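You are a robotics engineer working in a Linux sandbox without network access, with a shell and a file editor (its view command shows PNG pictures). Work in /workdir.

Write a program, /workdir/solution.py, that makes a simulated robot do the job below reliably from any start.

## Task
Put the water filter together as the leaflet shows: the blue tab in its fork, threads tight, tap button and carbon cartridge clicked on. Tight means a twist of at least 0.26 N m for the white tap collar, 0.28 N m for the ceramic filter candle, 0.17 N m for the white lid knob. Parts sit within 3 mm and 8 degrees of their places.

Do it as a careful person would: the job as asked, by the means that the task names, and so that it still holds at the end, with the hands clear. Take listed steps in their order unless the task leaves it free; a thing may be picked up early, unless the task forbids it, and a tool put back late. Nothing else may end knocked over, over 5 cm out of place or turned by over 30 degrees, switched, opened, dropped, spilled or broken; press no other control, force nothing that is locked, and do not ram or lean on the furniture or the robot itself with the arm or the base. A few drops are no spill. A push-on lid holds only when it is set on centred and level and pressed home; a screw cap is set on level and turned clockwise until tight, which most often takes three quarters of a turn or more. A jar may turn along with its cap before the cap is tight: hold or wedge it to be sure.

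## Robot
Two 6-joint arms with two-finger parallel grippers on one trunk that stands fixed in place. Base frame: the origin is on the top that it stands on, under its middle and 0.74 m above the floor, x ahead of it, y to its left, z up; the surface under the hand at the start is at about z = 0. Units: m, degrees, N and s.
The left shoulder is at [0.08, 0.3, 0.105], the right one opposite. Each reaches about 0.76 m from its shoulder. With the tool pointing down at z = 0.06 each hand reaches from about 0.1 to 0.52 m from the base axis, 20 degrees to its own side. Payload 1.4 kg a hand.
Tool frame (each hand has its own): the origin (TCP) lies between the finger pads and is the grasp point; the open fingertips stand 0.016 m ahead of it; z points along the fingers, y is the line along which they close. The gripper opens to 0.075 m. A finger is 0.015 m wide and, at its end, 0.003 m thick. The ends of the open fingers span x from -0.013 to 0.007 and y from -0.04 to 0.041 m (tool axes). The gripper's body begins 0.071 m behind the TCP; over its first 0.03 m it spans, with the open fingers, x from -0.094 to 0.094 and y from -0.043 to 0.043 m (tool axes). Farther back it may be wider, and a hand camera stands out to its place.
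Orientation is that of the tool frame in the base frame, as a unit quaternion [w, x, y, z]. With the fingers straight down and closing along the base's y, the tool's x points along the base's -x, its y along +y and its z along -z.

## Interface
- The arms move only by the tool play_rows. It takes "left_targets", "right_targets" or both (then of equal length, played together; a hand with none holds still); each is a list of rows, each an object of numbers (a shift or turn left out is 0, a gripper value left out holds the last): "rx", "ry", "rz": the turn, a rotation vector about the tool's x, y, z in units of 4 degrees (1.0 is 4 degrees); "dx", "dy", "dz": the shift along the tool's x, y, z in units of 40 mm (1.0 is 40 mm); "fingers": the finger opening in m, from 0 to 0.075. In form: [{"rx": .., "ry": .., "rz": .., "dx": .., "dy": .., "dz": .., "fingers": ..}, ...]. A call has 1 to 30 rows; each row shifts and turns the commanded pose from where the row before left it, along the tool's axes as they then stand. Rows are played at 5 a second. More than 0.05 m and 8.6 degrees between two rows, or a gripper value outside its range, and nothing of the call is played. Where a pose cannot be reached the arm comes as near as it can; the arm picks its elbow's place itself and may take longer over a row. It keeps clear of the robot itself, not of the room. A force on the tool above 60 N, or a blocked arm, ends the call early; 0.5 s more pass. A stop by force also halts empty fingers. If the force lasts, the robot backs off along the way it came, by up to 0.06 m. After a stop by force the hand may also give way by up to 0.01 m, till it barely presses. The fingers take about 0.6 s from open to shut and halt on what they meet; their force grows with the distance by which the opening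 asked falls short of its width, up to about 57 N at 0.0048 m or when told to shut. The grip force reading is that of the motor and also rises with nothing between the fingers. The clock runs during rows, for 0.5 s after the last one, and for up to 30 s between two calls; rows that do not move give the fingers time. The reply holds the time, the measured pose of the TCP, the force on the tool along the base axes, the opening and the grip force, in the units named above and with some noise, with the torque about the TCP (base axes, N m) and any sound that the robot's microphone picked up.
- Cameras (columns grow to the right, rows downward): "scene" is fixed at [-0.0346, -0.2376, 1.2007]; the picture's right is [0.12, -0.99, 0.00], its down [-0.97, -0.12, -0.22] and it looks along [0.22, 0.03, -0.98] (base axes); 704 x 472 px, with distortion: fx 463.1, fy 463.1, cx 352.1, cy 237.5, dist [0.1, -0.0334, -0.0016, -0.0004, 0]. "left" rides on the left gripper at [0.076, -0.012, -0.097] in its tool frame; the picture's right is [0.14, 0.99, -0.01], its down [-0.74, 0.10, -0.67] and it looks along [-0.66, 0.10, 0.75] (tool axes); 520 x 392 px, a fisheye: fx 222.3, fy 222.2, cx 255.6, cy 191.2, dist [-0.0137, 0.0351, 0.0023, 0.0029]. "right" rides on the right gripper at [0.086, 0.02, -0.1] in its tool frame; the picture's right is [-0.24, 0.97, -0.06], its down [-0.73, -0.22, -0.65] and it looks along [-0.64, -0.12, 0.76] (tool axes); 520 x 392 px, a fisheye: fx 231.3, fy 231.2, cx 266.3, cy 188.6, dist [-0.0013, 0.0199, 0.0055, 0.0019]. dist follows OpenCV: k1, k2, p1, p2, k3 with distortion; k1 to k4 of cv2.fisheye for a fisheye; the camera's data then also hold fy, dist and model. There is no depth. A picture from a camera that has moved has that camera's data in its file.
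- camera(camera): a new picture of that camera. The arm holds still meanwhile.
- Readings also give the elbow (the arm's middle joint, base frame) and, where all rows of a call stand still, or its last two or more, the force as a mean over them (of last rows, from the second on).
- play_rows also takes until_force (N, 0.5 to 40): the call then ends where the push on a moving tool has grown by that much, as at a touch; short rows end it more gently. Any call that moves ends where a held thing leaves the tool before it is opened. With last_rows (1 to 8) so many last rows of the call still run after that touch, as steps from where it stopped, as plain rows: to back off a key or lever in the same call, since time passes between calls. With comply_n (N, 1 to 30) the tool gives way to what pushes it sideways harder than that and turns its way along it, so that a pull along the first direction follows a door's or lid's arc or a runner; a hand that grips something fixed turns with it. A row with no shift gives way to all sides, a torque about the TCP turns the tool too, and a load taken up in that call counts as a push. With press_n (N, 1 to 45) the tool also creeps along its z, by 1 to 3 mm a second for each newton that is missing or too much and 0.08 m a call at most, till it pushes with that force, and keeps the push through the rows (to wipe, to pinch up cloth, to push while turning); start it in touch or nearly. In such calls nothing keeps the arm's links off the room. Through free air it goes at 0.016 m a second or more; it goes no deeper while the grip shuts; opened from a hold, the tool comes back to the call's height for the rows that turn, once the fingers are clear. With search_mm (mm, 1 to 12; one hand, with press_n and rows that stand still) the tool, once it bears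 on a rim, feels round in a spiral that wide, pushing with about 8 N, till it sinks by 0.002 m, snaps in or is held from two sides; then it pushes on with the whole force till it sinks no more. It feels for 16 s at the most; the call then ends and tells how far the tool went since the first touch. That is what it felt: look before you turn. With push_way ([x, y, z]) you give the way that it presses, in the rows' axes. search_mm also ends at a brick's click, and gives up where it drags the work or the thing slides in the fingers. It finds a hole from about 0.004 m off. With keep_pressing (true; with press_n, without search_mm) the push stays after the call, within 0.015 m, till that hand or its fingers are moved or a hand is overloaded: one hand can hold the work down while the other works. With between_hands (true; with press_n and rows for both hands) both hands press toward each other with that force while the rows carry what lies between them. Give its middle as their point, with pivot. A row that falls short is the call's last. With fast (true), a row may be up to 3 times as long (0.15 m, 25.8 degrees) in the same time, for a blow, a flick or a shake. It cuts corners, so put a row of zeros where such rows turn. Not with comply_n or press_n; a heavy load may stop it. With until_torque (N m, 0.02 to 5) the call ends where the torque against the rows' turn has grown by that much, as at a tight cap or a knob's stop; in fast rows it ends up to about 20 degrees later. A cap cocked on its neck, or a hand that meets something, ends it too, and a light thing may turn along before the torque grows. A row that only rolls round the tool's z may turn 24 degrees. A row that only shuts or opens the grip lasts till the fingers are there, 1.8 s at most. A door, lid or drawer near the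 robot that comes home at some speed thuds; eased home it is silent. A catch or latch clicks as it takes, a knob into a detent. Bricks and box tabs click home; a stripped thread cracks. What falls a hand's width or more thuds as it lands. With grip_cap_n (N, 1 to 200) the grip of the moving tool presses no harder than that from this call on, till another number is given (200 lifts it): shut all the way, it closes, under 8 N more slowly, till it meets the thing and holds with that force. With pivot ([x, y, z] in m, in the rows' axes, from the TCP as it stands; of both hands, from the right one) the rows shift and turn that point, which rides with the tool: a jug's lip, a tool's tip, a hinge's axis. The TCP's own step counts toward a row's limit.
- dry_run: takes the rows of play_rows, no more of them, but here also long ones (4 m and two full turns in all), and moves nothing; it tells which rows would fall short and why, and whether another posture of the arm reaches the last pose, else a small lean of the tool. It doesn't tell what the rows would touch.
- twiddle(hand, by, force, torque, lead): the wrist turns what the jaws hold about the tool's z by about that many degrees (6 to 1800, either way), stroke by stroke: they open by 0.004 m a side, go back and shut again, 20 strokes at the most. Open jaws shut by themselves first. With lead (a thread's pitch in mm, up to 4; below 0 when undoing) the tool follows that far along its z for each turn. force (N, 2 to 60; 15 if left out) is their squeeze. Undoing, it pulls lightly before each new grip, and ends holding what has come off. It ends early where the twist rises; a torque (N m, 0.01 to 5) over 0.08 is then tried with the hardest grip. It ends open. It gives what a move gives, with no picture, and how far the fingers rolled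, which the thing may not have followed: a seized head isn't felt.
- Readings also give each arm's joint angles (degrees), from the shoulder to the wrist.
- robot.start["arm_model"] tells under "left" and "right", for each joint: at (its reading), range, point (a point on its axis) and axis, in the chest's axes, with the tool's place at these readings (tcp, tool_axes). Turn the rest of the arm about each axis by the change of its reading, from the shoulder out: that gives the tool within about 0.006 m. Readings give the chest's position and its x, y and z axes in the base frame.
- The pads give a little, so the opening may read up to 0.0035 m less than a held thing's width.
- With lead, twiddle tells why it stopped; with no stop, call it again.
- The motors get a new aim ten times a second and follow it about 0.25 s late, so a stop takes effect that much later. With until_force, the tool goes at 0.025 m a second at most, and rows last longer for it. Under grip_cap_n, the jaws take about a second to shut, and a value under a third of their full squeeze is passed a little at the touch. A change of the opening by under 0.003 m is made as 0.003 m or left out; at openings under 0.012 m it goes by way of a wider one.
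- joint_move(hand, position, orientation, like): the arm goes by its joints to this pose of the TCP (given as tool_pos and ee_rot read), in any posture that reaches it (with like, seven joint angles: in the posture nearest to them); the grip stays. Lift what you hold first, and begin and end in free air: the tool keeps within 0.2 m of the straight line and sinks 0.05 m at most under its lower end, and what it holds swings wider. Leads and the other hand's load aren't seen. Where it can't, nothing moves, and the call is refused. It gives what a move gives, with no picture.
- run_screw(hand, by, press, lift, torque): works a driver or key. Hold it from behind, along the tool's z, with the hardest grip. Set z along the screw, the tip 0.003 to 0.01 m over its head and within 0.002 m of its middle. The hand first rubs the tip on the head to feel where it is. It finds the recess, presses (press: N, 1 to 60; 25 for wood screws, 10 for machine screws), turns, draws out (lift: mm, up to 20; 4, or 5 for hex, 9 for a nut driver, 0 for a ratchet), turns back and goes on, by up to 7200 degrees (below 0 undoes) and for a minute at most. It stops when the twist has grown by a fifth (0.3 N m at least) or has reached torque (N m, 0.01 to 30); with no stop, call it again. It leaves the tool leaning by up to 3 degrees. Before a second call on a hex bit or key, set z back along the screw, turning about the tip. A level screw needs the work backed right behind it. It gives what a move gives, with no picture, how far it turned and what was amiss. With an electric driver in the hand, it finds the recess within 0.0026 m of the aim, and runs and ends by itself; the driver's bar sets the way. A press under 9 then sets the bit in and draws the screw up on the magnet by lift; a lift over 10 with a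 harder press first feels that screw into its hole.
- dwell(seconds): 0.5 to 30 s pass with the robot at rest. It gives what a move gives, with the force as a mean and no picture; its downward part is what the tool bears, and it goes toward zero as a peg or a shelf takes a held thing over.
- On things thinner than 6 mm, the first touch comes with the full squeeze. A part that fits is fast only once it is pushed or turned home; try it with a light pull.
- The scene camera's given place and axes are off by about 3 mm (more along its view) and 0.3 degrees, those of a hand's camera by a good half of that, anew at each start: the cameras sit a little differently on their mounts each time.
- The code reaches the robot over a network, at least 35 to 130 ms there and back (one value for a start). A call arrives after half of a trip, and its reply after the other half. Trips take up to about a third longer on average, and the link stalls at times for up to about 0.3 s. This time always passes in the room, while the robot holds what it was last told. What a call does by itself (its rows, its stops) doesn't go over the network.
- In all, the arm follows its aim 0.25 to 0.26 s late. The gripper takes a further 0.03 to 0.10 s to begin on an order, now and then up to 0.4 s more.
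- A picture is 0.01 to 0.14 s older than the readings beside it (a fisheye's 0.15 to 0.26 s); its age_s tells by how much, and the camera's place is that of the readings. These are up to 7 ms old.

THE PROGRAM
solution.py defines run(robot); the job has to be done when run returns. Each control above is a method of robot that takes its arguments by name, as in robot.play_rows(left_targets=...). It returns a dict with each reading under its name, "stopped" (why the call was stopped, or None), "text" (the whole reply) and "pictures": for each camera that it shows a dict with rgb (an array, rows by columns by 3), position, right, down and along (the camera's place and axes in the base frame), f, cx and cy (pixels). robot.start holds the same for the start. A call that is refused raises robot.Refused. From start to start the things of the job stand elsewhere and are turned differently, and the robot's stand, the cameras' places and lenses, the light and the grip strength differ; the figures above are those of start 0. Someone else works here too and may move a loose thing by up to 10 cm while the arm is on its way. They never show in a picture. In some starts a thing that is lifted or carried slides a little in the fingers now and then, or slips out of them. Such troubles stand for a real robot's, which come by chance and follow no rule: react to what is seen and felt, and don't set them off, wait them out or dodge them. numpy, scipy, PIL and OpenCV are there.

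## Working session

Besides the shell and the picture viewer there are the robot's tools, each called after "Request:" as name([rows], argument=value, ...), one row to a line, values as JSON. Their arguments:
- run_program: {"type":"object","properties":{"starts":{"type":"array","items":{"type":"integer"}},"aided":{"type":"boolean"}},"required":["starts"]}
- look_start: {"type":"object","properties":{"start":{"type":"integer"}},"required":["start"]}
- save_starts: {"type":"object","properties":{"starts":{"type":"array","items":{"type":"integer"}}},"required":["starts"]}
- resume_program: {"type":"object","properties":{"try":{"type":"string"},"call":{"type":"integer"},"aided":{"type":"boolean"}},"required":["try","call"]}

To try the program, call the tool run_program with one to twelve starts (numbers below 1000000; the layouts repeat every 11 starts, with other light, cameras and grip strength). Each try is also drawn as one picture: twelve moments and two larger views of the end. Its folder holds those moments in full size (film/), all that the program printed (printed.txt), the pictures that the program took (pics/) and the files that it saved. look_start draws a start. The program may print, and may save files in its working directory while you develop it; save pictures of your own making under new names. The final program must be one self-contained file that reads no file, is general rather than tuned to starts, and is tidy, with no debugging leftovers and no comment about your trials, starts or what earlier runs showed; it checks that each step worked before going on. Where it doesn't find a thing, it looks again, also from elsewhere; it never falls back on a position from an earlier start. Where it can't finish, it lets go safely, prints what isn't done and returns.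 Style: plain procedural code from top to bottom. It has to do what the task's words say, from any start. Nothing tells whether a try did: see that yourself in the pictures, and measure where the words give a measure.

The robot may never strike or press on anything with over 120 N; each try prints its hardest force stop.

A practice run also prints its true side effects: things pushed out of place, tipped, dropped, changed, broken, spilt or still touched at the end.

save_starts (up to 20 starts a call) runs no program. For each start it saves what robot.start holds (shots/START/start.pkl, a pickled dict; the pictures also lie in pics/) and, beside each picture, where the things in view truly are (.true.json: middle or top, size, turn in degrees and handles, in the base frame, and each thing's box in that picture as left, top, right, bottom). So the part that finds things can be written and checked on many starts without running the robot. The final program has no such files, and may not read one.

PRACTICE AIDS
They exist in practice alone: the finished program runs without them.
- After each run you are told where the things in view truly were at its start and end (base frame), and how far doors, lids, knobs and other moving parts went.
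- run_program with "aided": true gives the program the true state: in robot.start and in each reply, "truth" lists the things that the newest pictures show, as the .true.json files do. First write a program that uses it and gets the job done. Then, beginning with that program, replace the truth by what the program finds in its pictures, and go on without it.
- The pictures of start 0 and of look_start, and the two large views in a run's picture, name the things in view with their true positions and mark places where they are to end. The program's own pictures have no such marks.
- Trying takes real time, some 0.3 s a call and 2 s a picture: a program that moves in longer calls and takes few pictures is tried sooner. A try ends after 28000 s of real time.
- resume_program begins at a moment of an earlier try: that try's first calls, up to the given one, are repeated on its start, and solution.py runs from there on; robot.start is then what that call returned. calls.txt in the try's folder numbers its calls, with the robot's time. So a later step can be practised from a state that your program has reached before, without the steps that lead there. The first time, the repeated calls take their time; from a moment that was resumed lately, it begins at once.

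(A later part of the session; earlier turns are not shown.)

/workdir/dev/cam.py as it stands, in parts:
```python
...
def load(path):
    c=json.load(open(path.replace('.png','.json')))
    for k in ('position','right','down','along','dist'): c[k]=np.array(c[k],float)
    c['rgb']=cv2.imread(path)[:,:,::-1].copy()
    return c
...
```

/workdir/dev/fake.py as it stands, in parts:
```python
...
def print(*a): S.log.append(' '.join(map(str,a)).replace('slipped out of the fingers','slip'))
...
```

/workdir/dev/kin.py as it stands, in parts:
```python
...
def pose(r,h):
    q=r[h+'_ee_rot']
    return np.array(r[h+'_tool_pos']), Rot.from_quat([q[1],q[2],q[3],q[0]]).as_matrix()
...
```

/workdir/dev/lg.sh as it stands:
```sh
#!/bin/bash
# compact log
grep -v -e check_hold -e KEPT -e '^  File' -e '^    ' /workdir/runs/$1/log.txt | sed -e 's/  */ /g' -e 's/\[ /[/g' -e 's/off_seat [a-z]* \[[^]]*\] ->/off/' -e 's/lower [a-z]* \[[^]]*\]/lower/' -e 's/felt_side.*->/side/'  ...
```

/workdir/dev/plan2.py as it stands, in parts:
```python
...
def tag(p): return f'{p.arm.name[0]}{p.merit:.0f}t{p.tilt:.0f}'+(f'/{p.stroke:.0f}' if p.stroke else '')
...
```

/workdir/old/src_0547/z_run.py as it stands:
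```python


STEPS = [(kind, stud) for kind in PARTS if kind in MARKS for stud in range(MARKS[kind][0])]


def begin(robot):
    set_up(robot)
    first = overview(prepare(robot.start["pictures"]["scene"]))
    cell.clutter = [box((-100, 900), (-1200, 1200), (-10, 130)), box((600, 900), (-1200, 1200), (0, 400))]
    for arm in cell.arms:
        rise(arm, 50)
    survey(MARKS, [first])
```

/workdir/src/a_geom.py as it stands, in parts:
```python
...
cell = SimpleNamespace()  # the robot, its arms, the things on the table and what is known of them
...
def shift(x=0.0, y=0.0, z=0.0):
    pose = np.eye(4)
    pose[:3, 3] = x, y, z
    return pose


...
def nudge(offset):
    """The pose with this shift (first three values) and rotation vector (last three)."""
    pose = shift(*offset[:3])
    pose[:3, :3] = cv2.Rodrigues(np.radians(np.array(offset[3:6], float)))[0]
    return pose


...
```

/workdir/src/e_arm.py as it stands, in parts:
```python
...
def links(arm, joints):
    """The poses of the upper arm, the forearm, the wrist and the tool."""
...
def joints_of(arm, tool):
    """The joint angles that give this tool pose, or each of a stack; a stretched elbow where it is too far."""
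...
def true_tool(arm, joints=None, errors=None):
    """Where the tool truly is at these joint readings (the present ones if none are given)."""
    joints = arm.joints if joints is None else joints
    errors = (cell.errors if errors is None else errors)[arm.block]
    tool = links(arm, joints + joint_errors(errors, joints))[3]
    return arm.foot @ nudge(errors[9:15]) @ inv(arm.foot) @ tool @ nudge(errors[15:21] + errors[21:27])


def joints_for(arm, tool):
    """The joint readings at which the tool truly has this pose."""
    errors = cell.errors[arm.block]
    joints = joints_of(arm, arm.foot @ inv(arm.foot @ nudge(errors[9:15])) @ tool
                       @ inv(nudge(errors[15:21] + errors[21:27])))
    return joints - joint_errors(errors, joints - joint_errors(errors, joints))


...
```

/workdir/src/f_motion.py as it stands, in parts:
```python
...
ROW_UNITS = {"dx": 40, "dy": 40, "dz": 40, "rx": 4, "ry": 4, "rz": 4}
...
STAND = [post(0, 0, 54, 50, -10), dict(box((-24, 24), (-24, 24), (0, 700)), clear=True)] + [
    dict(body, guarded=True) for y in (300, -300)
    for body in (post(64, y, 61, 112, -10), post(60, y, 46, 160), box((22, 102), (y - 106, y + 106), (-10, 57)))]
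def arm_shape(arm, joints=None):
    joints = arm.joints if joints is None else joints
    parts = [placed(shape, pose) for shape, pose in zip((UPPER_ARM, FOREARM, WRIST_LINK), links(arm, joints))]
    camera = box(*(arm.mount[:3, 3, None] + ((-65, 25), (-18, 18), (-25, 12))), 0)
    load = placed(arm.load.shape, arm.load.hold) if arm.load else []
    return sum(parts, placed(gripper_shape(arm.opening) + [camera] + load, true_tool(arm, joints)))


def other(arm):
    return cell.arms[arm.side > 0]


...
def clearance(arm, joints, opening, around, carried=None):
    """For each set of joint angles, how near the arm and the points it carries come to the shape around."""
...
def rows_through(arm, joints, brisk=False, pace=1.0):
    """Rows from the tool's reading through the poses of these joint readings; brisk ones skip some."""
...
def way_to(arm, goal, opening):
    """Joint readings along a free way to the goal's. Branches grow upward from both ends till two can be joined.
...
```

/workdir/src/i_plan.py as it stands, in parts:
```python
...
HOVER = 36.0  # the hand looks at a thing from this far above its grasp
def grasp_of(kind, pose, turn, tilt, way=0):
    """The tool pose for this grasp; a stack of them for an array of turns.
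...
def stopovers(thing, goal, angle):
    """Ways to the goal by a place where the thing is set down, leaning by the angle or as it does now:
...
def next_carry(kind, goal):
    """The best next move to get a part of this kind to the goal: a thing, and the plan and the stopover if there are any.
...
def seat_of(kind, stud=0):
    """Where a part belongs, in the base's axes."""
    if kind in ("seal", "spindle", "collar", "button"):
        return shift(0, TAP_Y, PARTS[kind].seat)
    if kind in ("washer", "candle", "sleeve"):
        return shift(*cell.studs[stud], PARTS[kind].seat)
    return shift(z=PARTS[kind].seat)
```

```bash
cd /workdir && cat dev/st.sh; dev/st.sh 072_start39 18 220; tail -60 runs/072_start39/calls.txt | cut -c1-260
```

```text
#!/bin/bash
# compact log of one step: run step width
/workdir/dev/lg.sh $1 ${3:-150} | awk -v s="=== STEP $2 " 'index($0,"=== STEP"){p=index($0,s)} p'
[859|1670] === STEP 18 ('knob', 0)
[859|1670] next_carry knob [386.7 -5.7 260.5] -> (knob[144. 294. -0.] plan(right w0 t48 130>170 s50.0 m12) None)
[860|1670] >> right hand out of reach, approached as far as the arm can: row 16 (row 16: the arm would meet the other arm; short by 0.007 m and 1.0 degrees) | stopped in row 17 (left hand): the arm was blocked (arm near 
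knob: the right arm was stopped on its way
[867|1700] survey -> view missing []
[867|1700] next_carry knob [386.7 -5.7 260.5] -> (knob[144. 294. -0.] plan(right w0 t48 130>170 s50.0 m12) None)
[870|1718] >> right hand out of reach, approached as far as the arm can: row 10 (row 10: the arm would meet the other arm; short by 0.043 m and 1.0 degrees)
knob: the right arm was stopped on its way
[874|1725] >> left hand out of reach, approached as far as the arm can: row 13 (row 13: the arm would meet the other arm; short by 0.012 m and 1.0 degrees)
[875|1728] >> right hand out of reach, approached as far as the arm can: row 27 (row 27: the arm can't take that pose from this posture; short by 0.008 m and 2.0 degrees)
[876|1735] >> right hand out of reach, approached as far as the arm can: row 1 (row 1: the arm can't take that pose from this posture; short by 0.029 m and 7.0 degrees)
knob: the right arm was stopped on its way
knob: the right arm does not reach there
[881|1743] FAILED knob Trouble('the knob could not be fitted')
[885|1747] >> right hand out of reach, approached as far as the arm can: row 1 (row 1: the arm can't take that pose from this posture; short by 0.021 m and 6.0 degrees)
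[886|1748] >> right hand out of reach, approached as far as the arm can: row 1 (row 1: the arm can't take that pose from this posture; short by 0.019 m and 5.0 degrees)
[886|1749] END failed ['knob']
Traceback (most recent call last):
<run_path>.Trouble: the right arm does not reach there
real 2807 cpu 357 {'play_rows': [380, 852, 1113], 'camera': [219, 132, 0], 'dry_run': [24, 16, 0], 'play_rows+press': [129, 795, 259], 'play_rows+load': [93, 213, 230], 'play_rows+press+load': [42, 305, 150]}
828 1612.1 s play_rows
829 1612.2 s camera
830 1615.8 s play_rows
831 1615.8 s camera
832 1619.2 s play_rows
833 1619.3 s camera
834 1622.6 s play_rows
835 1622.7 s camera
836 1626.5 s play_rows
837 1627.8 s play_rows
838 1629.1 s play_rows
839 1629.2 s camera
840 1636.7 s play_rows
841 1642.0 s play_rows
842 1642.0 s camera
843 1642.3 s dry_run
844 1644.1 s play_rows
845 1645.3 s play_rows
846 1646.3 s play_rows
847 1647.3 s play_rows
848 1648.9 s play_rows
849 1650.1 s play_rows
850 1654.4 s play_rows
851 1654.5 s camera
852 1658.5 s play_rows
853 1658.6 s camera
854 1662.7 s play_rows
855 1662.8 s camera
856 1667.3 s play_rows
857 1668.7 s play_rows
858 1669.9 s play_rows
859 1670.0 s camera
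860 1682.4 s play_rows
861 1683.8 s play_rows
862 1685.2 s play_rows
863 1686.7 s play_rows
864 1689.1 s play_rows
865 1696.6 s play_rows
866 1699.8 s play_rows
867 1699.8 s camera
868 1709.4 s play_rows
869 1717.8 s play_rows
870 1720.4 s play_rows
871 1721.8 s play_rows
872 1723.4 s play_rows
873 1724.8 s play_rows
874 1728.2 s play_rows
875 1734.9 s play_rows
876 1735.7 s play_rows
877 1737.0 s play_rows
878 1738.6 s play_rows
879 1740.0 s play_rows
880 1741.4 s play_rows
881 1742.8 s play_rows
882 1744.2 s play_rows
883 1745.6 s play_rows
884 1747.1 s play_rows
885 1747.9 s play_rows
886 1748.7 s play_rows
887 1751.1 s play_rows
```

```bash
cd /workdir && dev/st.sh 072_start47 0 200 | head -50; cat dev/hooks.py | head -60
```

```text
[55|86] === STEP 0 ('seal', 0)
[55|86] next_carry seal [320.9 -66.1 68. ] -> (seal[135. -323. -0.] plan(right w0 t-36 -30>70 sFalse m20) [280. -380. -0.4])
[58|123] examine view seal[133. -322. -0.] [133. -321.8 -0.2] 5 -> fit(0.97 v0.0 l0)
[61|126] barred right [137.2 -323.9 16.6] -> False
[61|126] go_above seal[133. -322. -0.] plan(right w0 t-36 -30>70 sFalse m20) -> True
[64|132] lower 3 -> 6.4 F[3.7 -1.8 5.3] T[-0.15, 0.0, 0.05] o44.1 z17.0
[66|137] grip right seal 0 -> None F[0.9 -1. 3.8] T[0.01, 0.04, -0.01] o14.2 z17.1
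[69|139] >> right hand out of reach, approached as far as the arm can: row 2 (row 2: the arm would meet the robot's body; short by 0.01 m and 8.0 degrees)
seal: the right arm was stopped on its way
[76|151] survey -> view missing []
[80|166] lower -> 14.7 F[2.6 -2.9 5.8] T[-0.02, -0.04, 0.02] o14.2 z15.4
[83|168] set_down right [140. -40. -0.2] -50.0 -> None
[83|168] next_carry seal [319.4 -64.5 73.4] -> (seal[142. -44. 5.] plan(left w0 t20 -70>50 sFalse m33) None)
[94|188] calibrate left -> None base est [435.9 -36.1 3.6] -75.4 size 0.952 true [414. -49. 60.] tilt 0 yaw -75.0 [-0.001, 0.122]
[96|192] examine view seal[142. -44. 4.] [142. -43.9 3.6] 15 -> None
seal: the seal is not where it was seen
[99|197] >> heard: thud | heard=thud
[153|286] survey -> view missing ['seal']
[156|302] look_at [288. -624. 3.6] -> view
[156|302] examine view seal [288. -624. 3.6] 11 -> fit(0.95 v0.4 l0)
[158|306] look_at [288.8 -628.3 3.6] -> view
[158|306] examine view seal [288.8 -628.3 3.6] 5 -> fit(0.89 v0.4 l0)
[158|306] search seal view -> None [('seal[288. -627. 4.]', 0)] true [(([292., -635., 1.]), 0, -55.0, [-0.001, 0.004])]
[158|306] next_carry seal [321.6 -65.9 71.6] -> (seal[288. -627. 4.] plan(right w0 t32 -50>120 sFalse m22) None)
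[168|321] calibrate right -> None base est [434.8 -33.6 3.2] -75.7 size 0.945 true [414. -49. 60.] tilt 0 yaw -75.0 [-0.001, 0.122]
[170|329] examine view seal[293. -629. 3.] [292.7 -629.5 3.2] 5 -> fit(0.49 v0.0 l0)
[173|331] barred right [290.3 -626.6 19.9] -> False
[173|331] go_above seal[293. -630. 3.] plan(right w0 t32 -50>120 sFalse m22) -> True
[176|336] lower 3 -> 2.5 F[-1.8 1.1 4.8] T[0.09, -0.12, 0.06] o43.8 z16.4
[178|342] grip right seal 0 -> None F[-0.4 0.6 1.6] T[0.05, -0.02, 0.0] o14.2 z16.5
[181|347] off [0.4 0.1 35.3 0.5 -0.3 0.1]
[183|349] off [1.1 -1. 25.8 -0.1 -0.2 -0. ]
[185|352] off [-1.1 0.7 20.9 -0.3 0.5 0.1]
[187|354] off [-0. 0.4 21.6 0.3 0. -0.1]
[189|360] lower 2 -> 16.6 F[-1.4 -0.9 3.1] T[0.0, -0.02, 0.0] o14.2 z102.5
[192|365] best_hand fn (8 14 20 28) (-6 15 36) 36.3 True -> (right 28 170.0 120.0)
[206|393] lower 4 -> -0.4 F[0.3 1.3 2.6] T[0.0, 0.07, -0.01] o17.7 z101.7
[212|404] lower 4 -> -0.1 F[0.8 0.6 2.8] T[-0.07, -0.02, -0.01] o17.7 z102.0
[213|405] best_hand fn (8 14 20 28 36 44) (0 33) 25.6 False -> (right 20 120.0 0.0)
[221|418] lower 5 -> -0.2 F[0.2 0.2 3.1] T[-0.01, 0.02, 0.02] o21.5 z91.2
[222|419] bear 8 0 moved [0.1 -0.4 -1.1] [-0.3 0.1 -0.1] F[-1.8 -0.8 7.2] T[-0.05, -0.02, 0.02] o21.5 z90.1 
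[225|421] seat_check right seal [0. -124.1 71.5] -> [-0.3 0.1 -0.1 0.2 -0.2 0. ]
[225|421] base est [435.3 -35. 2.4] -75.7 size 0.948 true [414. -49. 60.] tilt 0 yaw -75.0 [-0.001, 0.122] [(([321., -66., 71.]), 0, 35.0, [0.069, 0.074])]


# ================================================================ DEV HOOKS
import pickle,json,sys,time
np.set_printoptions(precision=1,suppress=True,linewidth=200)
NAMES={'filter base':'base','red tap seal':'seal','tap spindle':'spindle','mineral stone cartridge':'mineral','candle deck':'deck','black rubber washer':'washer','blue mesh sleeve':'sleeve','clear upper tank':'tank','blue filter lid':'lid','white tap collar':'collar','blue tap button':'button','black carbon cartridge':'carbon','ceramic filter candle':'candle','white lid knob':'knob'}
DEV=SimpleNamespace(crops=[],tags=[],n=0,truth=[],fits=[],spent={},calls=0,t0=time.time())
def P(*a):
    print(f"[{DEV.calls}|{cell.reply.get('time_s',0):.0f}]",*[round(x,2) if isinstance(x,(float,np.floating)) else x for x in a])
def dev_crop(v,items,size=300,margin=12):
    px=[project(v,Q,e[0],e[1])[0] for Q,e in items if len(e[0])] or [np.zeros((1,2))];al=np.concatenate(px);al=al[sample(v.valid,al[None])[0]>0]
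    if len(al)<3: al=np.array([[0,0],v.valid.shape[::-1]])
    c=(al.max(0)+al.min(0))/2;r=(al.max(0)-al.min(0)).max()/2+margin;z=size/2/r
    M=np.array([[-z,0,z*c[0]+size/2],[0,-z,z*c[1]+size/2]]) if v.model=='fisheye' else np.array([[z,0,-z*c[0]+size/2],[0,z,-z*c[1]+size/2]])
    im=cv2.warpAffine(np.clip(v.rgb*190,0,255).astype(np.uint8),M,(size,size),flags=cv2.INTER_CUBIC)
    for p in px:
        for u in p@M[:,:2].T+M[:,2]: cv2.circle(im,tuple(np.round(np.clip(u,-999,999)*8).astype(int).tolist()),6,(255,0,0),-1,cv2.LINE_AA,3)
    return im
_fit=fit
def fit(view,shape,pose,spread,screen):
    f=_fit(view,shape,pose,spread,screen)
    if view.model=='fisheye' and not hasattr(view,'tone'):
        who=sys._getframe(1).f_code.co_name
        im=dev_crop(view,[(f.pose,visible_edges(view,shape,f.pose,screen))])
        cv2.putText(im,f"{len(DEV.crops)} c{DEV.calls} {who[:8]} {f.score:.2f} v{norm(f.values):.1f}",(2,12),0,0.42,(255,255,0),1)
        DEV.crops.append(im)
        DEV.fits.append(dict(call=DEV.calls,pic=DEV.n,cam=view.pose.copy(),shape=shape,pose=pose,spread=spread,screen=screen,found=f,who=sys._getframe(2).f_code.co_name if who=='best_fit' else who,truth=DEV.truth))
    return f
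def dev_save():
    for k in range(0,len(DEV.crops),20):
        ims=DEV.crops[k:k+20];W=np.zeros((300*((len(ims)+4)//5),1500,3),np.uint8)
        for i,im in enumerate(ims): W[i//5*300:i//5*300+300,i%5*300:i%5*300+300]=im
        cv2.imwrite(f'fits{k//20:02d}.jpg',W[:,:,::-1],[cv2.IMWRITE_JPEG_QUALITY,88])
class Spy:
    def __init__(s,r): s.r=r;s.start=r.start;s.Refused=r.Refused;DEV.truth=r.start.get('truth',[])
    def __getattr__(s,k):
        def call(**kw):
            DEV.calls+=1;t=time.time();t1=cell.reply['time_s'] if hasattr(cell,'reply') else 0;out=getattr(s.r,k)(**kw)
            key=k+('+press' if 'press_n' in kw else '')+('+load' if any(a.load for a in cell.arms) and k!='camera' else '');e=DEV.spent.setdefault(key,[0,0,0]);e[0]+=1;e[1]+=time.time()-t;e[2]+=out.get('time_s',t1)-t1
            if out.get('truth'): DEV.truth=out['truth']
            DEV.n+=k=='camera'
            odd=[l for l in out['text'].split('\n') if l.strip() and not l.startswith(('time_s','left_','right_','left joints','right joints','chest ','stops so','every row'))]
            odd+=[f'{q}={out[q]}' for q in out if q not in('stopped','text','truth','pictures') and not q.startswith(('time_s','left','right','chest ','stop','every row'))]
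            if k!='camera' and (odd or out['stopped']): P('  >>',(' | '.join(odd) or out['stopped']).replace("; the commanded pose now lies on the row's line, as far along as the tool got",'')[:330])
            return out
        return call
def truth(kind):
    return [(np.array(t['centre'])*1000,t['tilt'],t['yaw'],t['foot_top_z']) for t in DEV.truth if NAMES.get(t['name'])==kind]
def the(kind): return [t for t in cell.things if t.kind==kind][0]
def keep(name='state.pkl',**more):
    pickle.dump({k:v for k,v in vars(cell).items() if k not in('robot','reply')}|{'dev':dict(calls=DEV.calls,truth=DEV.truth,**more)},open(f'{name}','wb'));P('KEPT',name)
def restore(robot,path):
    vars(cell).update(pickle.load(open('/workdir/runs/'+path,'rb')));[vars(t).setdefault('cover',[]) for t in cell.things+[cell.loose] if t];cell.robot=robot;note(robot.start);DEV.calls=cell.dev['calls'];DEV.truth=DEV.truth or cell.dev['truth'];return cell.dev
def brief(x):
    if isinstance(x,SimpleNamespace):
        if getattr(x,'pose',0) is None: return x.kind
        if hasattr(x,'merit'): return f'plan({x.arm.name} w{x.way} t{x.tilt:.0f} {x.pick:.0f}>{x.put:.0f} s{x.stroke} m{x.merit:.0f})'
        if hasattr(x,'score'): return f'fit({x.score:.2f} v{norm(x.values):.1f} l{lean(x.pose):.0f})'
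        if hasattr(x,'kind'): return f'{x.kind}{x.pose[:3,3].round()}'
        return getattr(x,'name','view')
```

```bash
cd /workdir && grep -n ">>" runs/072_start39/log.txt | tail -8 | cut -c1-420; grep -h "would meet" runs/0[5-7]*/log.txt | cut -c1-200 | head -30; ls runs/072_start39/film runs/072_start47/film; ls runs/072_start39/pics | tail -5
```

```text
453:[748|1450]   >> stopped in row 2 (left hand): the torque grew by the amount asked; the commanded pose is now the measured one
557:[860|1670]   >> right hand out of reach, approached as far as the arm can: row 16 (row 16: the arm would meet the other arm; short by 0.007 m and 1.0 degrees) | stopped in row 17 (left hand): the arm was blocked (arm near the other arm); the commanded pose is now the measured one
561:[870|1718]   >> right hand out of reach, approached as far as the arm can: row 10 (row 10: the arm would meet the other arm; short by 0.043 m and 1.0 degrees)
563:[874|1725]   >> left hand out of reach, approached as far as the arm can: row 13 (row 13: the arm would meet the other arm; short by 0.012 m and 1.0 degrees)
564:[875|1728]   >> right hand out of reach, approached as far as the arm can: row 27 (row 27: the arm can't take that pose from this posture; short by 0.008 m and 2.0 degrees)
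565:[876|1735]   >> right hand out of reach, approached as far as the arm can: row 1 (row 1: the arm can't take that pose from this posture; short by 0.029 m and 7.0 degrees)
569:[885|1747]   >> right hand out of reach, approached as far as the arm can: row 1 (row 1: the arm can't take that pose from this posture; short by 0.021 m and 6.0 degrees)
570:[886|1748]   >> right hand out of reach, approached as far as the arm can: row 1 (row 1: the arm can't take that pose from this posture; short by 0.019 m and 5.0 degrees)
[147|274]   >> left hand would fall short: row 2 (row 2: the arm would meet the robot's body; short by 0.015 m and 0.0 degrees; no clear posture reaches the last pose from here; it does with the tool 
[424|758]   >> right hand out of reach, approached as far as the arm can: row 2 (row 2: the arm would meet the robot's body; short by 0.0 m and 0.0 degrees)
[111|217]   >> left hand would fall short: row 2 (row 2: the arm would meet the robot's body; short by 0.015 m and 0.0 degrees; no clear posture reaches the last pose from here; it does with the tool 
[1085|2061]   >> right hand would fall short: row 3 (row 3: the arm would meet the robot's body; short by 0.008 m and 0.0 degrees; no clear posture reaches the last pose from here; it does with the to
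[1088|2064]   >> right hand would fall short: row 3 (row 3: the arm would meet the robot's body; short by 0.004 m and 0.0 degrees; no clear posture reaches the last pose from here; it does with the to
[1091|2066]   >> right hand would fall short: row 3 (row 3: the arm would meet the robot's body; short by 0.007 m and 0.0 degrees; no clear posture reaches the last pose from here; it does with the to
[1094|2069]   >> right hand would fall short: row 3 (row 3: the arm would meet the robot's body; short by 0.008 m and 0.0 degrees; no clear posture reaches the last pose from here; it does with the to
[1097|2071]   >> right hand would fall short: row 3 (row 3: the arm would meet the robot's body; short by 0.007 m and 0.0 degrees; no clear posture reaches the last pose from here; it does with the to
[1100|2074]   >> right hand would fall short: row 3 (row 3: the arm would meet the robot's body; short by 0.005 m and 0.0 degrees; no clear posture reaches the last pose from here; it does with the to
[1103|2077]   >> right hand would fall short: row 3 (row 3: the arm would meet the robot's body; short by 0.011 m and 0.0 degrees; no clear posture reaches the last pose from here; it does with the to
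[1106|2079]   >> right hand would fall short: row 3 (row 3: the arm would meet the robot's body; short by 0.008 m and 0.0 degrees; no clear posture reaches the last pose from here; it does with the to
[1109|2082]   >> right hand would fall short: row 3 (row 3: the arm would meet the robot's body; short by 0.003 m and 0.0 degrees; no clear posture reaches the last pose from here; it does with the to
[14|53]   >> right hand out of reach, approached as far as the arm can: row 2 (row 2: the arm would meet the robot's body; short by 0.004 m and 0.0 degrees)
[16|54]   >> right hand out of reach, approached as far as the arm can: row 1 (row 1: the arm would meet the robot's body; short by 0.005 m and 1.0 degrees)
[18|55]   >> right hand would fall short: row 1, 2, 3 (row 1: the arm would meet the robot's body; short by 0.01 m and 0.0 degrees; no clear posture reaches the last pose from here; it does with the t
[14|53]   >> right hand out of reach, approached as far as the arm can: row 1 (row 1: the arm would meet the robot's body; short by 0.004 m and 0.0 degrees)
[16|54]   >> right hand out of reach, approached as far as the arm can: row 1 (row 1: the arm would meet the robot's body; short by 0.006 m and 1.0 degrees)
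[18|55]   >> right hand out of reach, approached as far as the arm can: row 1 (row 1: the arm would meet the robot's body; short by 0.005 m and 1.0 degrees)
[20|56]   >> right hand out of reach, approached as far as the arm can: row 1 (row 1: the arm would meet the robot's body; short by 0.005 m and 1.0 degrees)
[21|57]   >> right hand would fall short: row 1, 2, 3 (row 1: the arm would meet the robot's body; short by 0.009 m and 0.0 degrees; no clear posture reaches the last pose from here; it does with the 
[59|124]   >> right hand out of reach, approached as far as the arm can: row 24 (row 24: the arm would meet the robot's body; short by 0.004 m and 2.0 degrees)
[68|152]   >> right hand out of reach, approached as far as the arm can: row 19 (row 19: the arm would meet the robot's body; short by 0.009 m and 4.0 degrees)
[14|52]   >> right hand out of reach, approached as far as the arm can: row 2 (row 2: the arm would meet the robot's body; short by 0.004 m and 0.0 degrees)
[16|53]   >> right hand out of reach, approached as far as the arm can: row 1 (row 1: the arm would meet the robot's body; short by 0.005 m and 1.0 degrees)
[18|54]   >> right hand would fall short: row 1, 2, 3 (row 1: the arm would meet the robot's body; short by 0.01 m and 0.0 degrees; no clear posture reaches the last pose from here; it does with the t
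[58|123]   >> right hand out of reach, approached as far as the arm can: row 24 (row 24: the arm would meet the robot's body; short by 0.008 m and 3.0 degrees)
[14|51]   >> right hand out of reach, approached as far as the arm can: row 1 (row 1: the arm would meet the robot's body; short by 0.005 m and 0.0 degrees)
[16|52]   >> right hand out of reach, approached as far as the arm can: row 1 (row 1: the arm would meet the robot's body; short by 0.006 m and 1.0 degrees)
[18|53]   >> right hand out of reach, approached as far as the arm can: row 1 (row 1: the arm would meet the robot's body; short by 0.006 m and 1.0 degrees)
[20|54]   >> right hand out of reach, approached as far as the arm can: row 1 (row 1: the arm would meet the robot's body; short by 0.006 m and 1.0 degrees)
runs/072_start39/film:
00_0s.png
01_57s.png
02_128s.png
03_202s.png
04_285s.png
05_442s.png
06_610s.png
07_885s.png
08_1037s.png
09_1284s.png
10_1504s.png
11_1751s.png

runs/072_start47/film:
00_0s.png
01_56s.png
02_141s.png
03_259s.png
04_410s.png
05_633s.png
06_865s.png
07_1022s.png
08_1208s.png
09_1588s.png
10_1985s.png
11_2320s.png
913_right.png
917_right.json
917_right.png
926_scene.json
926_scene.png
```

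View /workdir/runs/072_start39/film.png

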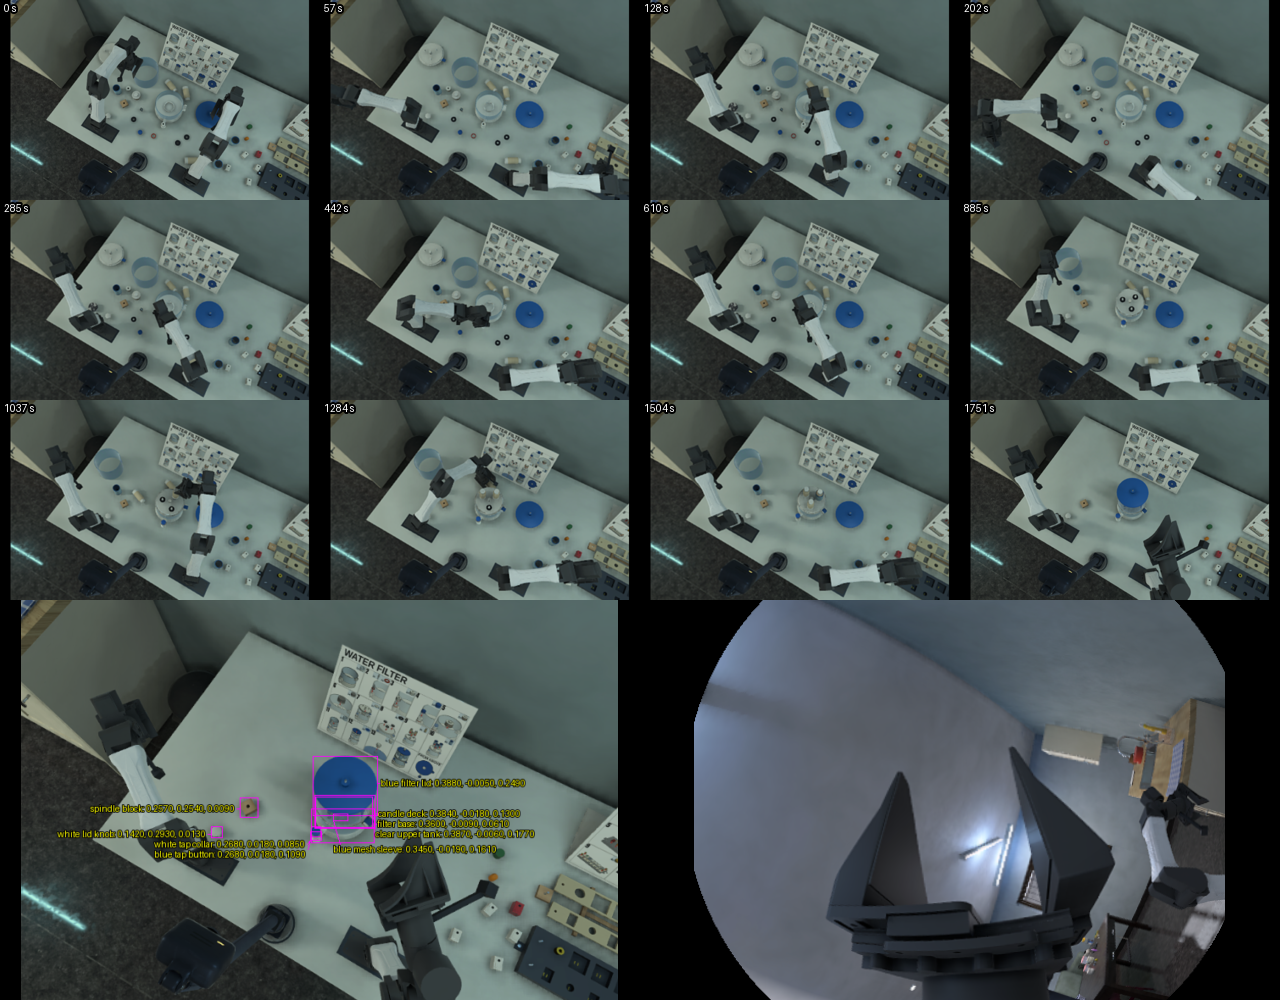

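```bash
cd /workdir && ls runs/072_start39/*.pkl | tail -30 | tr '\n' ' '; sed -n 60,140p dev/hooks.py | cut -c1-260; head -30 dev/plan2.py | cut -c1-240; python3 - <<'EOF'
import pickle
s=pickle.load(open('/workdir/shots/0/start.pkl','rb'))
print(s.keys());print(s['arm_model']['left'])
EOF
```

```text
runs/072_start39/p14.pkl runs/072_start39/p15.pkl runs/072_start39/p16.pkl runs/072_start39/p17.pkl runs/072_start39/p2.pkl runs/072_start39/p3.pkl runs/072_start39/p4.pkl runs/072_start39/p5.pkl runs/072_start39/p6.pkl runs/072_start39/p7.pkl runs/072_start39/p8.pkl runs/072_start39/p9.pkl runs/072_start39/s1.pkl runs/072_start39/s10.pkl runs/072_start39/s11.pkl runs/072_start39/s12.pkl runs/072_start39/s13.pkl runs/072_start39/s14.pkl runs/072_start39/s15.pkl runs/072_start39/s16.pkl runs/072_start39/s17.pkl runs/072_start39/s18.pkl runs/072_start39/s2.pkl runs/072_start39/s3.pkl runs/072_start39/s4.pkl runs/072_start39/s5.pkl runs/072_start39/s6.pkl runs/072_start39/s7.pkl runs/072_start39/s8.pkl runs/072_start39/s9.pkl         return getattr(x,'name','view')
    if isinstance(x,np.ndarray): return str((x[:3,3] if x.shape==(4,4) else x).round(1)) if x.size<17 else 'arr'
    if isinstance(x,(float,np.floating)): return f'{x:.1f}'
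    if isinstance(x,(tuple,list)): return '('+' '.join(map(brief,x))+')'
    return 'fn' if callable(x) else str(x)[:30]
def trace(name,extra=None):
    f=globals()[name]
    def g(*a,**k):
        out=f(*a,**k);P(name,*[brief(x) for x in a],*[f'{q}={brief(v)}' for q,v in k.items()],'->',brief(out),*([extra(*a)] if extra else []));return out
    globals()[name]=g
def arm_state(arm,*a): return f'F{arm.force} T{np.round(arm.torque,2).tolist()} o{arm.opening:.1f} z{true_tool(arm)[2,3]:.1f}'
def base_truth():
    t=truth('base')
    if not t: return ''
    return f'base est {cell.base.pose[:3,3]} {bearing(cell.base.pose[:3,0]):.1f} size {cell.size:.3f} true {t[0][0]} tilt {t[0][1]} yaw {t[0][2]} {t[0][3]}'
for _n,_e in (('next_carry',None),('look_at',None),('examine',None),('search',lambda k,p:f'{[(brief(t),round(lean(t.pose))) for t in cell.things if t.kind==k]} true {truth(k)}'),('wall_grasp',None),('best_drag',None),('drag',lambda t:truth(t.kind)),('take_off'
              ('check_hold',lambda v:f'slid {offset_of(inv(v.arm.load.grasped)@v.arm.load.hold)}'),
              ('survey',lambda *a:f'missing {[k for k in MARKS if missing(k)]}')): trace(_n,_e)
_run=globals().get('run')
def run(robot):
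    import traceback
    real=sys.stdout;sys.stdout=open('log.txt','w',buffering=1)
    try: experiment(Spy(robot))
    except Exception as e:
        traceback.print_exc(file=sys.stdout);print(repr(e)[:100],file=real)
    finally:
        pickle.dump(DEV.fits,open('fits.pkl','wb'))
        dev_save();print('real',round(time.time()-DEV.t0),'cpu',round(time.process_time()),{k:[round(x) for x in e] for k,e in DEV.spent.items()})
def steps(first,last):
    for i in range(first,last):
        P('=== STEP',i,STEPS[i]);do_step(*STEPS[i]);P(base_truth(),truth(STEPS[i][0]));keep(f's{i+1}.pkl')
_place=place
def place(kind,seat):
    out=_place(kind,seat)
    keep(f'p{len(cell.fitted)}.pkl',arm=out.name)
    return out
trace('off_seat');trace('felt_side')
_see_base=see_base
def see_base(arm):
    v=_see_base(arm);fr=sys._getframe(1)
    if fr.f_code.co_name=='screw':
        kind,seat=fr.f_locals['kind'],fr.f_locals['seat']
        f=_fit(v,SHAPES[kind],cell.base.pose@seat,[0.7,0.7,4,3,3,0.01],screen_for(v,cell.base)+placed(cell.built,cell.base.pose))
        P('  part',round(f.score,2),offset_of(inv(cell.base.pose@seat)@f.pose)[:5],'base',cell.base.pose[:3,3],round(bearing(cell.base.pose[:3,0]),1),[(t[0].tolist(),t[2]) for t in truth('deck')+[x for x in truth(kind) if x[0][2]>70]])
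    return v
_bear=bear
def bear(arm,point,force,turns,*a,**k):
    t=true_tool(arm);out=_bear(arm,point,force,turns,*a,**k)
    P('  bear',force,round(turns[-1],1),'moved',apply(true_tool(arm)@inv(t),point)-point,offset_of(true_tool(arm)@inv(t))[3:],arm_state(arm),np.round(arm.strain,0) if force>10 else '')
    return out
import os
START=int(os.getcwd().split('start')[-1]) if 'start' in os.getcwd() else -1
for _k,_s in SHAPES.items():
    for _i,_b in enumerate(_s): _b['id']=(_k,_i)
_peck=peck
def peck(arm,seat):
    _peck(arm,seat)
    P('IN by readings',offset_of(inv(cell.base.pose@seat)@true_tool(arm)@arm.load.hold))
    pass
DEV.more=True
# plans the whole job on the surveyed tours (cells cached in dev/cells/tourN.pkl)
exec(open('/workdir/dev/tour.py').read());exec(open('/workdir/src/z_run.py').read())
import os
def surveyed(n):
    f=f'/workdir/dev/cells/tour{n}.pkl'
    if not os.path.exists(f):
        V=tour_views(n);find_things(V[1],V[2:]);pickle.dump({k:v for k,v in vars(cell).items() if k not in('robot','reply')},open(f,'wb'))
    vars(cell).update(pickle.load(open(f,'rb')));cell.table_top=table_top();[setattr(t,'shape',SHAPES[t.kind]) for t in cell.things];cell.studs = sorted(STUDS, key=lambda stud: -sum(norm(apply(cell.base.pose, (*stud, 0)) - arm.foot[:3, 3]) 
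def tag(p): return f'{p.arm.name[0]}{p.merit:.0f}t{p.tilt:.0f}'+(f'/{p.stroke:.0f}' if p.stroke else '')
if __name__=='__main__':
  for n in map(int,sys.argv[1:]):
    surveyed(n);out=[];t0=time.time();miss=[k for k in MARKS if missing(k)]
    for kind,stud in STEPS:
        seat=seat_of(kind,stud);loose=[t for t in cell.things if t.kind==kind];o='none'
        if loose:
            o=''
            while True:
                t,p,stop=next_carry(kind,cell.base.pose@seat)
                if not p: o+='FAIL'+str(t.pose[:2,3].round());break
                o+=tag(p)
                if stop is None: break
                o+=f'({t.kind[:3]}{t.pose[0,3]:.0f},{t.pose[1,3]:.0f})>';t.pose=stop;t.stopovers+=1
            cell.things.remove(t)
        add_to_filter(kind,seat,np.zeros(6));out.append(kind[:3]+':'+o)
    print(n,miss,cell.base.pose[:2,3].round(),round(bearing(cell.base.pose[:3,0])),f'{time.time()-t0:.0f}s',' '.join(o for o in out if '>' in o or 'FAIL' in o or 'none' in o or int(re.findall(r'-?\d+',o)[0])<16),flush=True)
dict_keys(['stopped', 'text', 'time_s', 'left_tool_pos', 'left_ee_rot', 'left_contact_force', 'left_wrist_torque', 'left_opening', 'left_finger_force', 'left_joint angles', 'left_elbow', 'right_tool_pos', 'right_ee_rot', 'right_contact_force', 'right_wrist_torque', 'right_opening', 'right_finger_force', 'right_joint angles', 'right_elbow', 'chest position', 'chest axes', 'pictures', 'arm_model'])
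{'at': [0.24, 24.57, 0.0, 75.91, 79.25, 89.82, 0.37], 'range': [[-148.0, 173.0], [-88.0, 118.0], [0.0, 0.0], [2.0, 175.0], [-88.0, 88.0], [2.0, 178.0], [-118.0, 118.0]], 'point': [[0.06, 0.3, -0.0409], [0.08, 0.2999, 0.0], [0.08, 0.2999, 0.0], [0.1898, 0.2994, 0.2401], [0.4416, 0.2984, 0.2546], [0.4814, 0.2983, 0.1808], [0.4421, 0.2983, 0.1453]], 'axis': [[0.0, 0.0, -1.0], [0.0041, 1.0, 0.0], [0.0, 0.0, 0.0], [0.0041, 1.0, 0.0], [0.0041, 1.0, 0.0], [1.0, -0.0041, 0.0048], [-0.0048, 0.0032, 1.0]], 'slides': [False, False, False, False, False, False, False], 'tcp': [0.3987, 0.2978, 0.0141], 'tool_axes': [[-1.0, -0.0023, -0.0048], [-0.0023, 1.0, -0.0032], [0.0048, -0.0032, -1.0]]}
```

```bash
cd /workdir && cat > /tmp/r1.py <<'EOF'
__name__='x';exec(open('/workdir/dev/plan2.py').read())
np.set_printoptions(precision=1,suppress=True,linewidth=200)
def load(p): vars(cell).update(pickle.load(open('/workdir/runs/'+p,'rb')))
EOF
cat > /tmp/r2.py <<'EOF'
exec(open('/tmp/r1.py').read())
load('072_start39/s18.pkl')
t,p,stop=next_carry('knob',cell.base.pose@seat_of('knob'));print(tag(p),p.pick,p.put)
arm=p.arm;print(other(arm).joints,cell.errors[arm.block],cell.errors[other(arm).block])
goal=shift(z=HOVER)@grasp_of('knob',t.pose,p.pick,p.tilt,p.way)
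W=np.concatenate(way_to(arm,joints_for(arm,goal),50));rows=rows_through(arm,W,brisk=True)
P=links(arm,arm.joints)[3]
for i,r in enumerate(rows):
    P=P@nudge(np.array([r.get(q,0)*u for q,u in ROW_UNITS.items()]));q=joints_of(arm,P)
    print(i+1,q,P[:3,3],true_tool(arm,q)[:3,3],clearance(arm,q[None],50,arm_shape(other(arm))),clearance(arm,q[None],50,STAND))
print([ (round(m),tag(f),po[:2,3]) for m,_,f,po in stopovers(t,cell.base.pose@seat_of('knob'),None)])
EOF
python3 /tmp/r2.py
```

```text
r12t48/50 130.0 170.0
[-53.1 -16.8  92.3  64.2  93.   -2.4] [ 0.8  0.5  0.1  1.4  1.6 -0.1  0.2  0.4  0.4  8.9 -0.8 -1.7 -0.2 -0.8  0.1  0.1  0.4 -1.2 -0.  -0.2 -0.   0.   0.   0.   0.   0.   0. ] [-0.2  0.6 -0.5 -0.1 -1.1  3.2  0.1  0.6  0.3  1.7  3.9 -3.2  0.1 -1.1  0.   0.2 -0.1 -1.8 -0.1  0.  -0.1  0.1  0.1 -0.2 -0.   0.   0. ]
1 [42.  18.3 42.4 71.3 91.7  9.5] [383.3  -6.  334.9] [382.5  -7.3 327. ] [22.] [22.]
2 [41.8 15.9 41.2 69.5 92.2 14.3] [380.1  -8.1 364.4] [379.5  -8.8 355.9] [22.] [22.]
3 [44.3 19.  40.6 67.7 89.  10.4] [375.5  23.7 350.4] [374.9  22.8 341.3] [22.] [22.]
4 [46.7 22.2 40.2 66.3 85.9  6.2] [369.6  52.3 332.5] [369.   51.1 323. ] [22.] [22.]
5 [49.  25.4 39.8 64.9 82.9  2. ] [361.4  80.4 313.8] [360.8  78.8 303.9] [22.] [22.]
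6 [51.6 28.9 39.3 63.3 79.5 -2.6] [349.7 110.6 292.3] [349.1 108.6 281.9] [22.] [22.]
7 [54.2 32.4 38.9 61.8 76.2 -7.3] [335.2 139.7 269.9] [334.7 137.1 259. ] [22.] [22.]
8 [ 56.8  35.9  38.4  60.2  72.8 -11.9] [318.  167.3 246.9] [317.7 164.2 235.3] [22.] [22.]
9 [ 59.3  39.4  38.   58.7  69.5 -16.6] [298.3 193.3 223.1] [298.1 189.6 211. ] [22.] [22.]
10 [ 61.9  43.   37.5  57.1  66.1 -21.3] [276.1 217.4 198.7] [276.2 213.1 186. ] [22.] [22.]
11 [ 64.5  46.5  37.   55.6  62.7 -25.9] [251.6 239.3 173.9] [252.  234.4 160.5] [22.] [22.]
12 [ 67.1  50.   36.6  54.   59.4 -30.6] [225.  258.9 148.6] [225.8 253.4 134.6] [22.] [22.]
13 [ 69.7  53.5  36.1  52.4  56.  -35.2] [196.5 275.9 123. ] [197.7 269.7 108.4] [22.] [22.]
14 [ 72.3  57.   35.7  50.9  52.6 -39.9] [166.3 290.1  97.2] [167.9 283.2  81.9] [14.8] [14.6]
15 [ 74.1  59.5  35.3  49.8  50.3 -43.2] [144.2 298.3  79. ] [146.2 291.   63.3] [-2.] [2.1]
[(9, 'r16t50', array([140.,   0.])), (9, 'r16t50', array([200.,   0.])), (9, 'r15t50', array([140., -60.])), (9, 'r16t50', array([140.,  60.])), (9, 'r16t50', array([200., -60.])), (9, 'r16t50', array([200.,  60.])), (9, 'r15t50', array([ 140., -120.])), (9, 'r16t50', array([140., 120.])), (9, 'r16t50', array([240., 100.])), (9, 'r15t50', array([ 200., -120.])), (9, 'r16t50', array([200., 140.])), (9, 'r16t50', array([ 260., -120.])), (9, 'r16t50', array([280., 140.])), (8, 'r15t50', array([ 180., -180.])), (9, 'r16t50', array([160., 180.])), (9, 'r16t50', array([340., 180.])), (9, 'r15t50', array([ 240., -180.])), (9, 'r16t50', array([ 300., -160.])), (9, 'r16t50', array([ 340., -200.])), (9, 'r16t50', array([ 400., -200.])), (9, 'r16t50', array([400., 200.])), (7, 'l14t-32', array([ 180., -240.])), (9, 'r16t50', array([240., 180.])), (9, 'r15t50', array([ 280., -220.])),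 (8, 'l15t-32', array([460., 180.])), (9, 'r16t50', array([ 340., -260.])), (9, 'r16t50', array([160., 240.])), (9, 'r16t50', array([360., 240.])), (9, 'r16t50', array([ 460., -180.])), (8, 'l15t-32', array([520., 140.])), (8, 'r15t50', array([ 240., -260.])), (9, 'r16t50', array([ 520., -140.])), (9, 'r16t50', array([ 400., -260.])), (8, 'l15t-32', array([440., 240.])), (3, 'l8t-24', array([540.,  80.])), (2, 'r7t48', array([ 200., -300.])), (8, 'l15t-32', array([360., 300.])), (9, 'r16t50', array([ 460., -240.])), (9, 'r16t50', array([ 340., -320.])), (8, 'l15t-32', array([500., 220.])), (9, 'r16t50', array([180., 300.])), (9, 'r16t50', array([ 520., -200.])), (9, 'r16t50', array([540., -80.])), (9, 'r15t50', array([ 280., -300.])), (9, 'r15t50', array([540.,   0.])), (8, 'l15t-32', array([420., 300.])), (9, 'r16t50', array([ 400., -320.])), (9, 'r15t50', array([400., 140.])), (8, 'l15t-32', array([220., 340.])), (8, 'l15t-32', array([480., 280.])), (8, 'l15t-32', array([340., 360.])), (9, 'r15t50', array([ 240., -340.])), (9, 'r16t50', array([ 460., -300.])), (9, 'r16t50', array([ 520., -260.])), (9, 'r16t50', array([ 340., -380.])), (8, 'l15t-32', array([540., 260.])), (8, 'l15t-32', array([280., 340.])), (8, 'l15t-32', array([400., 360.])), (7, 'l15t-32', array([180., 380.])), (8, 'l15t-32', array([460., 340.])), (9, 'r16t50', array([ 400., -380.])), (9, 'r15t50', array([ 280., -380.])), (8, 'l15t-32', array([520., 320.])), (8, 'l15t-32', array([340., 420.]))]
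```

```bash
cd /workdir && sed -n 60,124p src/b_bodies.py; grep -n "guarded" src/*.py; grep -h "grip .* washer" runs/072*/log.txt | cut -c1-120; grep -h "would fall short" runs/0[5-7]*/log.txt | tail -2
```

```text
def distances(shape, points, most=FAR):
    """How far each point lies outside the shape, up to most."""
    flat = points.reshape(-1, 3)
    nearest = np.full(len(flat), most)
    for body in shape:
        size = size_of(body["pose"])
        middle = apply(body["pose"], (body["low"] + body["high"]) / 2)
        near = np.flatnonzero(np.abs(flat[:, 1] - middle[1]) < size * norm(body["high"] - body["low"]) / 2 + most)
        local = apply(inv(body["pose"]), flat[near])
        within = np.all((local > body["low"] - most) & (local < body["high"] + most), -1)
        near, local = near[within], local[within]
        if "planes" in body:
            found = (local @ body["planes"][:, :3].T + body["planes"][:, 3]).max(1)
        elif "map" in body:
            cells = ((local[:, :2] - body["low"][:2]) / PITCH + 0.5).astype(int).clip(0, np.array(body["map"].shape) - 1)
            found = np.maximum(body["map"][cells[:, 0], cells[:, 1]], local[:, 2] - body["high"][2])
        else:
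            cells = (np.stack([local[:, 2] - body["low"][2] + FAR, np.hypot(local[:, 0], local[:, 1])]) * 5 + 0.5).astype(int)
            found = body["grid"].take(np.ravel_multi_index(cells, body["grid"].shape, mode="clip"))
        found = np.maximum(found, 0.4 * found + 5) if body.get("guarded") else found  # the robot itself keeps off it
        nearest[near] = np.minimum(nearest[near], found * size)
    return nearest.reshape(points.shape[:-1])


def body_outline(body, eye, spacing):
    """Pieces of a body's edges and flanks as seen from eye: each its points, directions and weight."""
    lines = [(a, b, body["weight"]) for a, b in body.get("lines", [])]
    corners = body.get("corners", np.zeros((0, 3)))
    facing = np.arctan2(eye[1], eye[0])
    for (r0, z0, _), (r, z, weight), (r2, z2, _) in zip(np.roll(corners, 1, 0), corners, np.roll(corners, -1, 0)):
        if r > 0:
            out = apply(spin("z", np.degrees(facing)), circle(1, 0, int(np.clip(2 * np.pi * r / spacing, 10, 120))))
            before, after = ((out @ eye - r) * fall + (eye[2] - z) * run for fall, run in ((z0 - z, r - r0), (z - z2, r2 - r)))
            weights = np.where(before * after < 0, 1.0, weight)
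            yield (r * out + z * UP)[weights > 0], np.cross(UP, out)[weights > 0], weights[weights > 0]
        if z - z2 > 0.5 and max(r, r2) > 0:
            cosine = (r + (r2 - r) * (eye[2] - z) / (z2 - z)) / max(np.hypot(*eye[:2]), 1e-6)
            for a in (facing + np.arccos(cosine) * side for side in (1, -1) if abs(cosine) < 1):
                out = np.array([np.cos(a), np.sin(a), 0.0])
                lines.append((r * out + z * UP, r2 * out + z2 * UP, 1.0))
    for a, b, weight in lines:
        count = int(norm(b - a) / spacing + 0.3)
        yield (a + (np.arange(count)[:, None] + 0.5) / max(count, 1) * (b - a),
               np.tile((b - a) / norm(b - a), (count, 1)), weight)


def outline(shape, eye, pitch):
    """Points on the shape's edges and flanks, pitch apart as seen from eye, with directions and weights."""
    points, ways, weights = [], [], []
    for body in shape:
        local = apply(inv(body["pose"]), eye)
        for piece, way, weight in body_outline(body, local, pitch * norm(local - (body["low"] + body["high"]) / 2)):
            points.append(apply(body["pose"], piece))
            ways.append(way @ body["pose"][:3, :3].T)
            weights.append(np.ones(len(piece)) * weight)
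    return np.concatenate(points), np.concatenate(ways), np.concatenate(weights)


def hidden(screen, points, eye, length=330):
    """Which points the screen, a shape, hides from eye."""
    length = min(norm(points - eye).max(initial=0) - 25, length)
    steps = np.r_[0.7, 1.3, np.arange(2.0, 30.0, 1.4), np.arange(30.0, length, 3.0)]
    rays = (eye - points) / norm(eye - points)[:, None]
    along = points[:, None] + rays[:, None] * steps[:, None]
    return (distances([body for body in screen if not body["clear"]], along, 0.0) < -0.15).any(1)
src/b_bodies.py:79:        found = np.maximum(found, 0.4 * found + 5) if body.get("guarded") else found  # the robot itself keeps off it
src/f_motion.py:14:    dict(body, guarded=True) for y in (300, -300)
[388|706] grip left washer 0 -> None F[-0.6  1.   5.8] T[-0.04, 0.01, -0.03] o31.4 z13.1
[410|738] grip left washer 0 -> None F[-1.1  1.5  4.2] T[0.04, 0.0, -0.01] o30.0 z12.7
[435|783] grip right washer 0 -> None F[-0.   0.   0.6] T[-0.01, -0.01, 0.01] o31.4 z12.1
[421|774] grip right washer 0 -> None F[-1.2 -0.9  6. ] T[-0.08, -0.01, 0.0] o30.7 z16.6
[444|813] grip left washer 0 -> None F[ 0.6 -1.2  4.1] T[0.06, 0.04, -0.01] o31.0 z16.5
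[465|851] grip right washer 0 -> None F[0.4 1.2 4.2] T[-0.06, -0.03, -0.02] o30.7 z16.0
[490|891] grip right washer 0 -> None F[-1.9 -0.4  5.5] T[0.04, -0.03, 0.03] o30.7 z15.1
[509|924] grip left washer 0 -> None F[-0.1 -0.4  2.4] T[-0.02, 0.04, -0.03] o30.4 z16.9
[564|1007] grip left washer 0 -> None F[-2.7  2.2  6.5] T[-0.09, 0.09, 0.01] o31.0 z142.8
[591|1056] grip left washer 0 -> None F[-0.6  1.4  1.6] T[0.01, 0.01, -0.01] o30.2 z17.3
[613|1095] grip right washer 0 -> None F[0.2 0.3 1.4] T[0.0, -0.01, 0.01] o31.0 z16.4
[791|1427]   >> right hand would fall short: row 3 (row 3: the arm would meet the robot's body; short by 0.005 m and 0.0 degrees; no clear posture reaches the last pose from here; it does with the tool turned by [-9.0, -11.0, 5.0] degrees about the base axes)
[497|910]   >> right hand would fall short: row 1, 2, 3 (row 1: the arm would meet the robot's body; short by 0.012 m and 0.0 degrees; no clear posture reaches the last pose from here; it does with the tool turned by [-7.0, 13.0, 1.0] degrees about the base axes)
```

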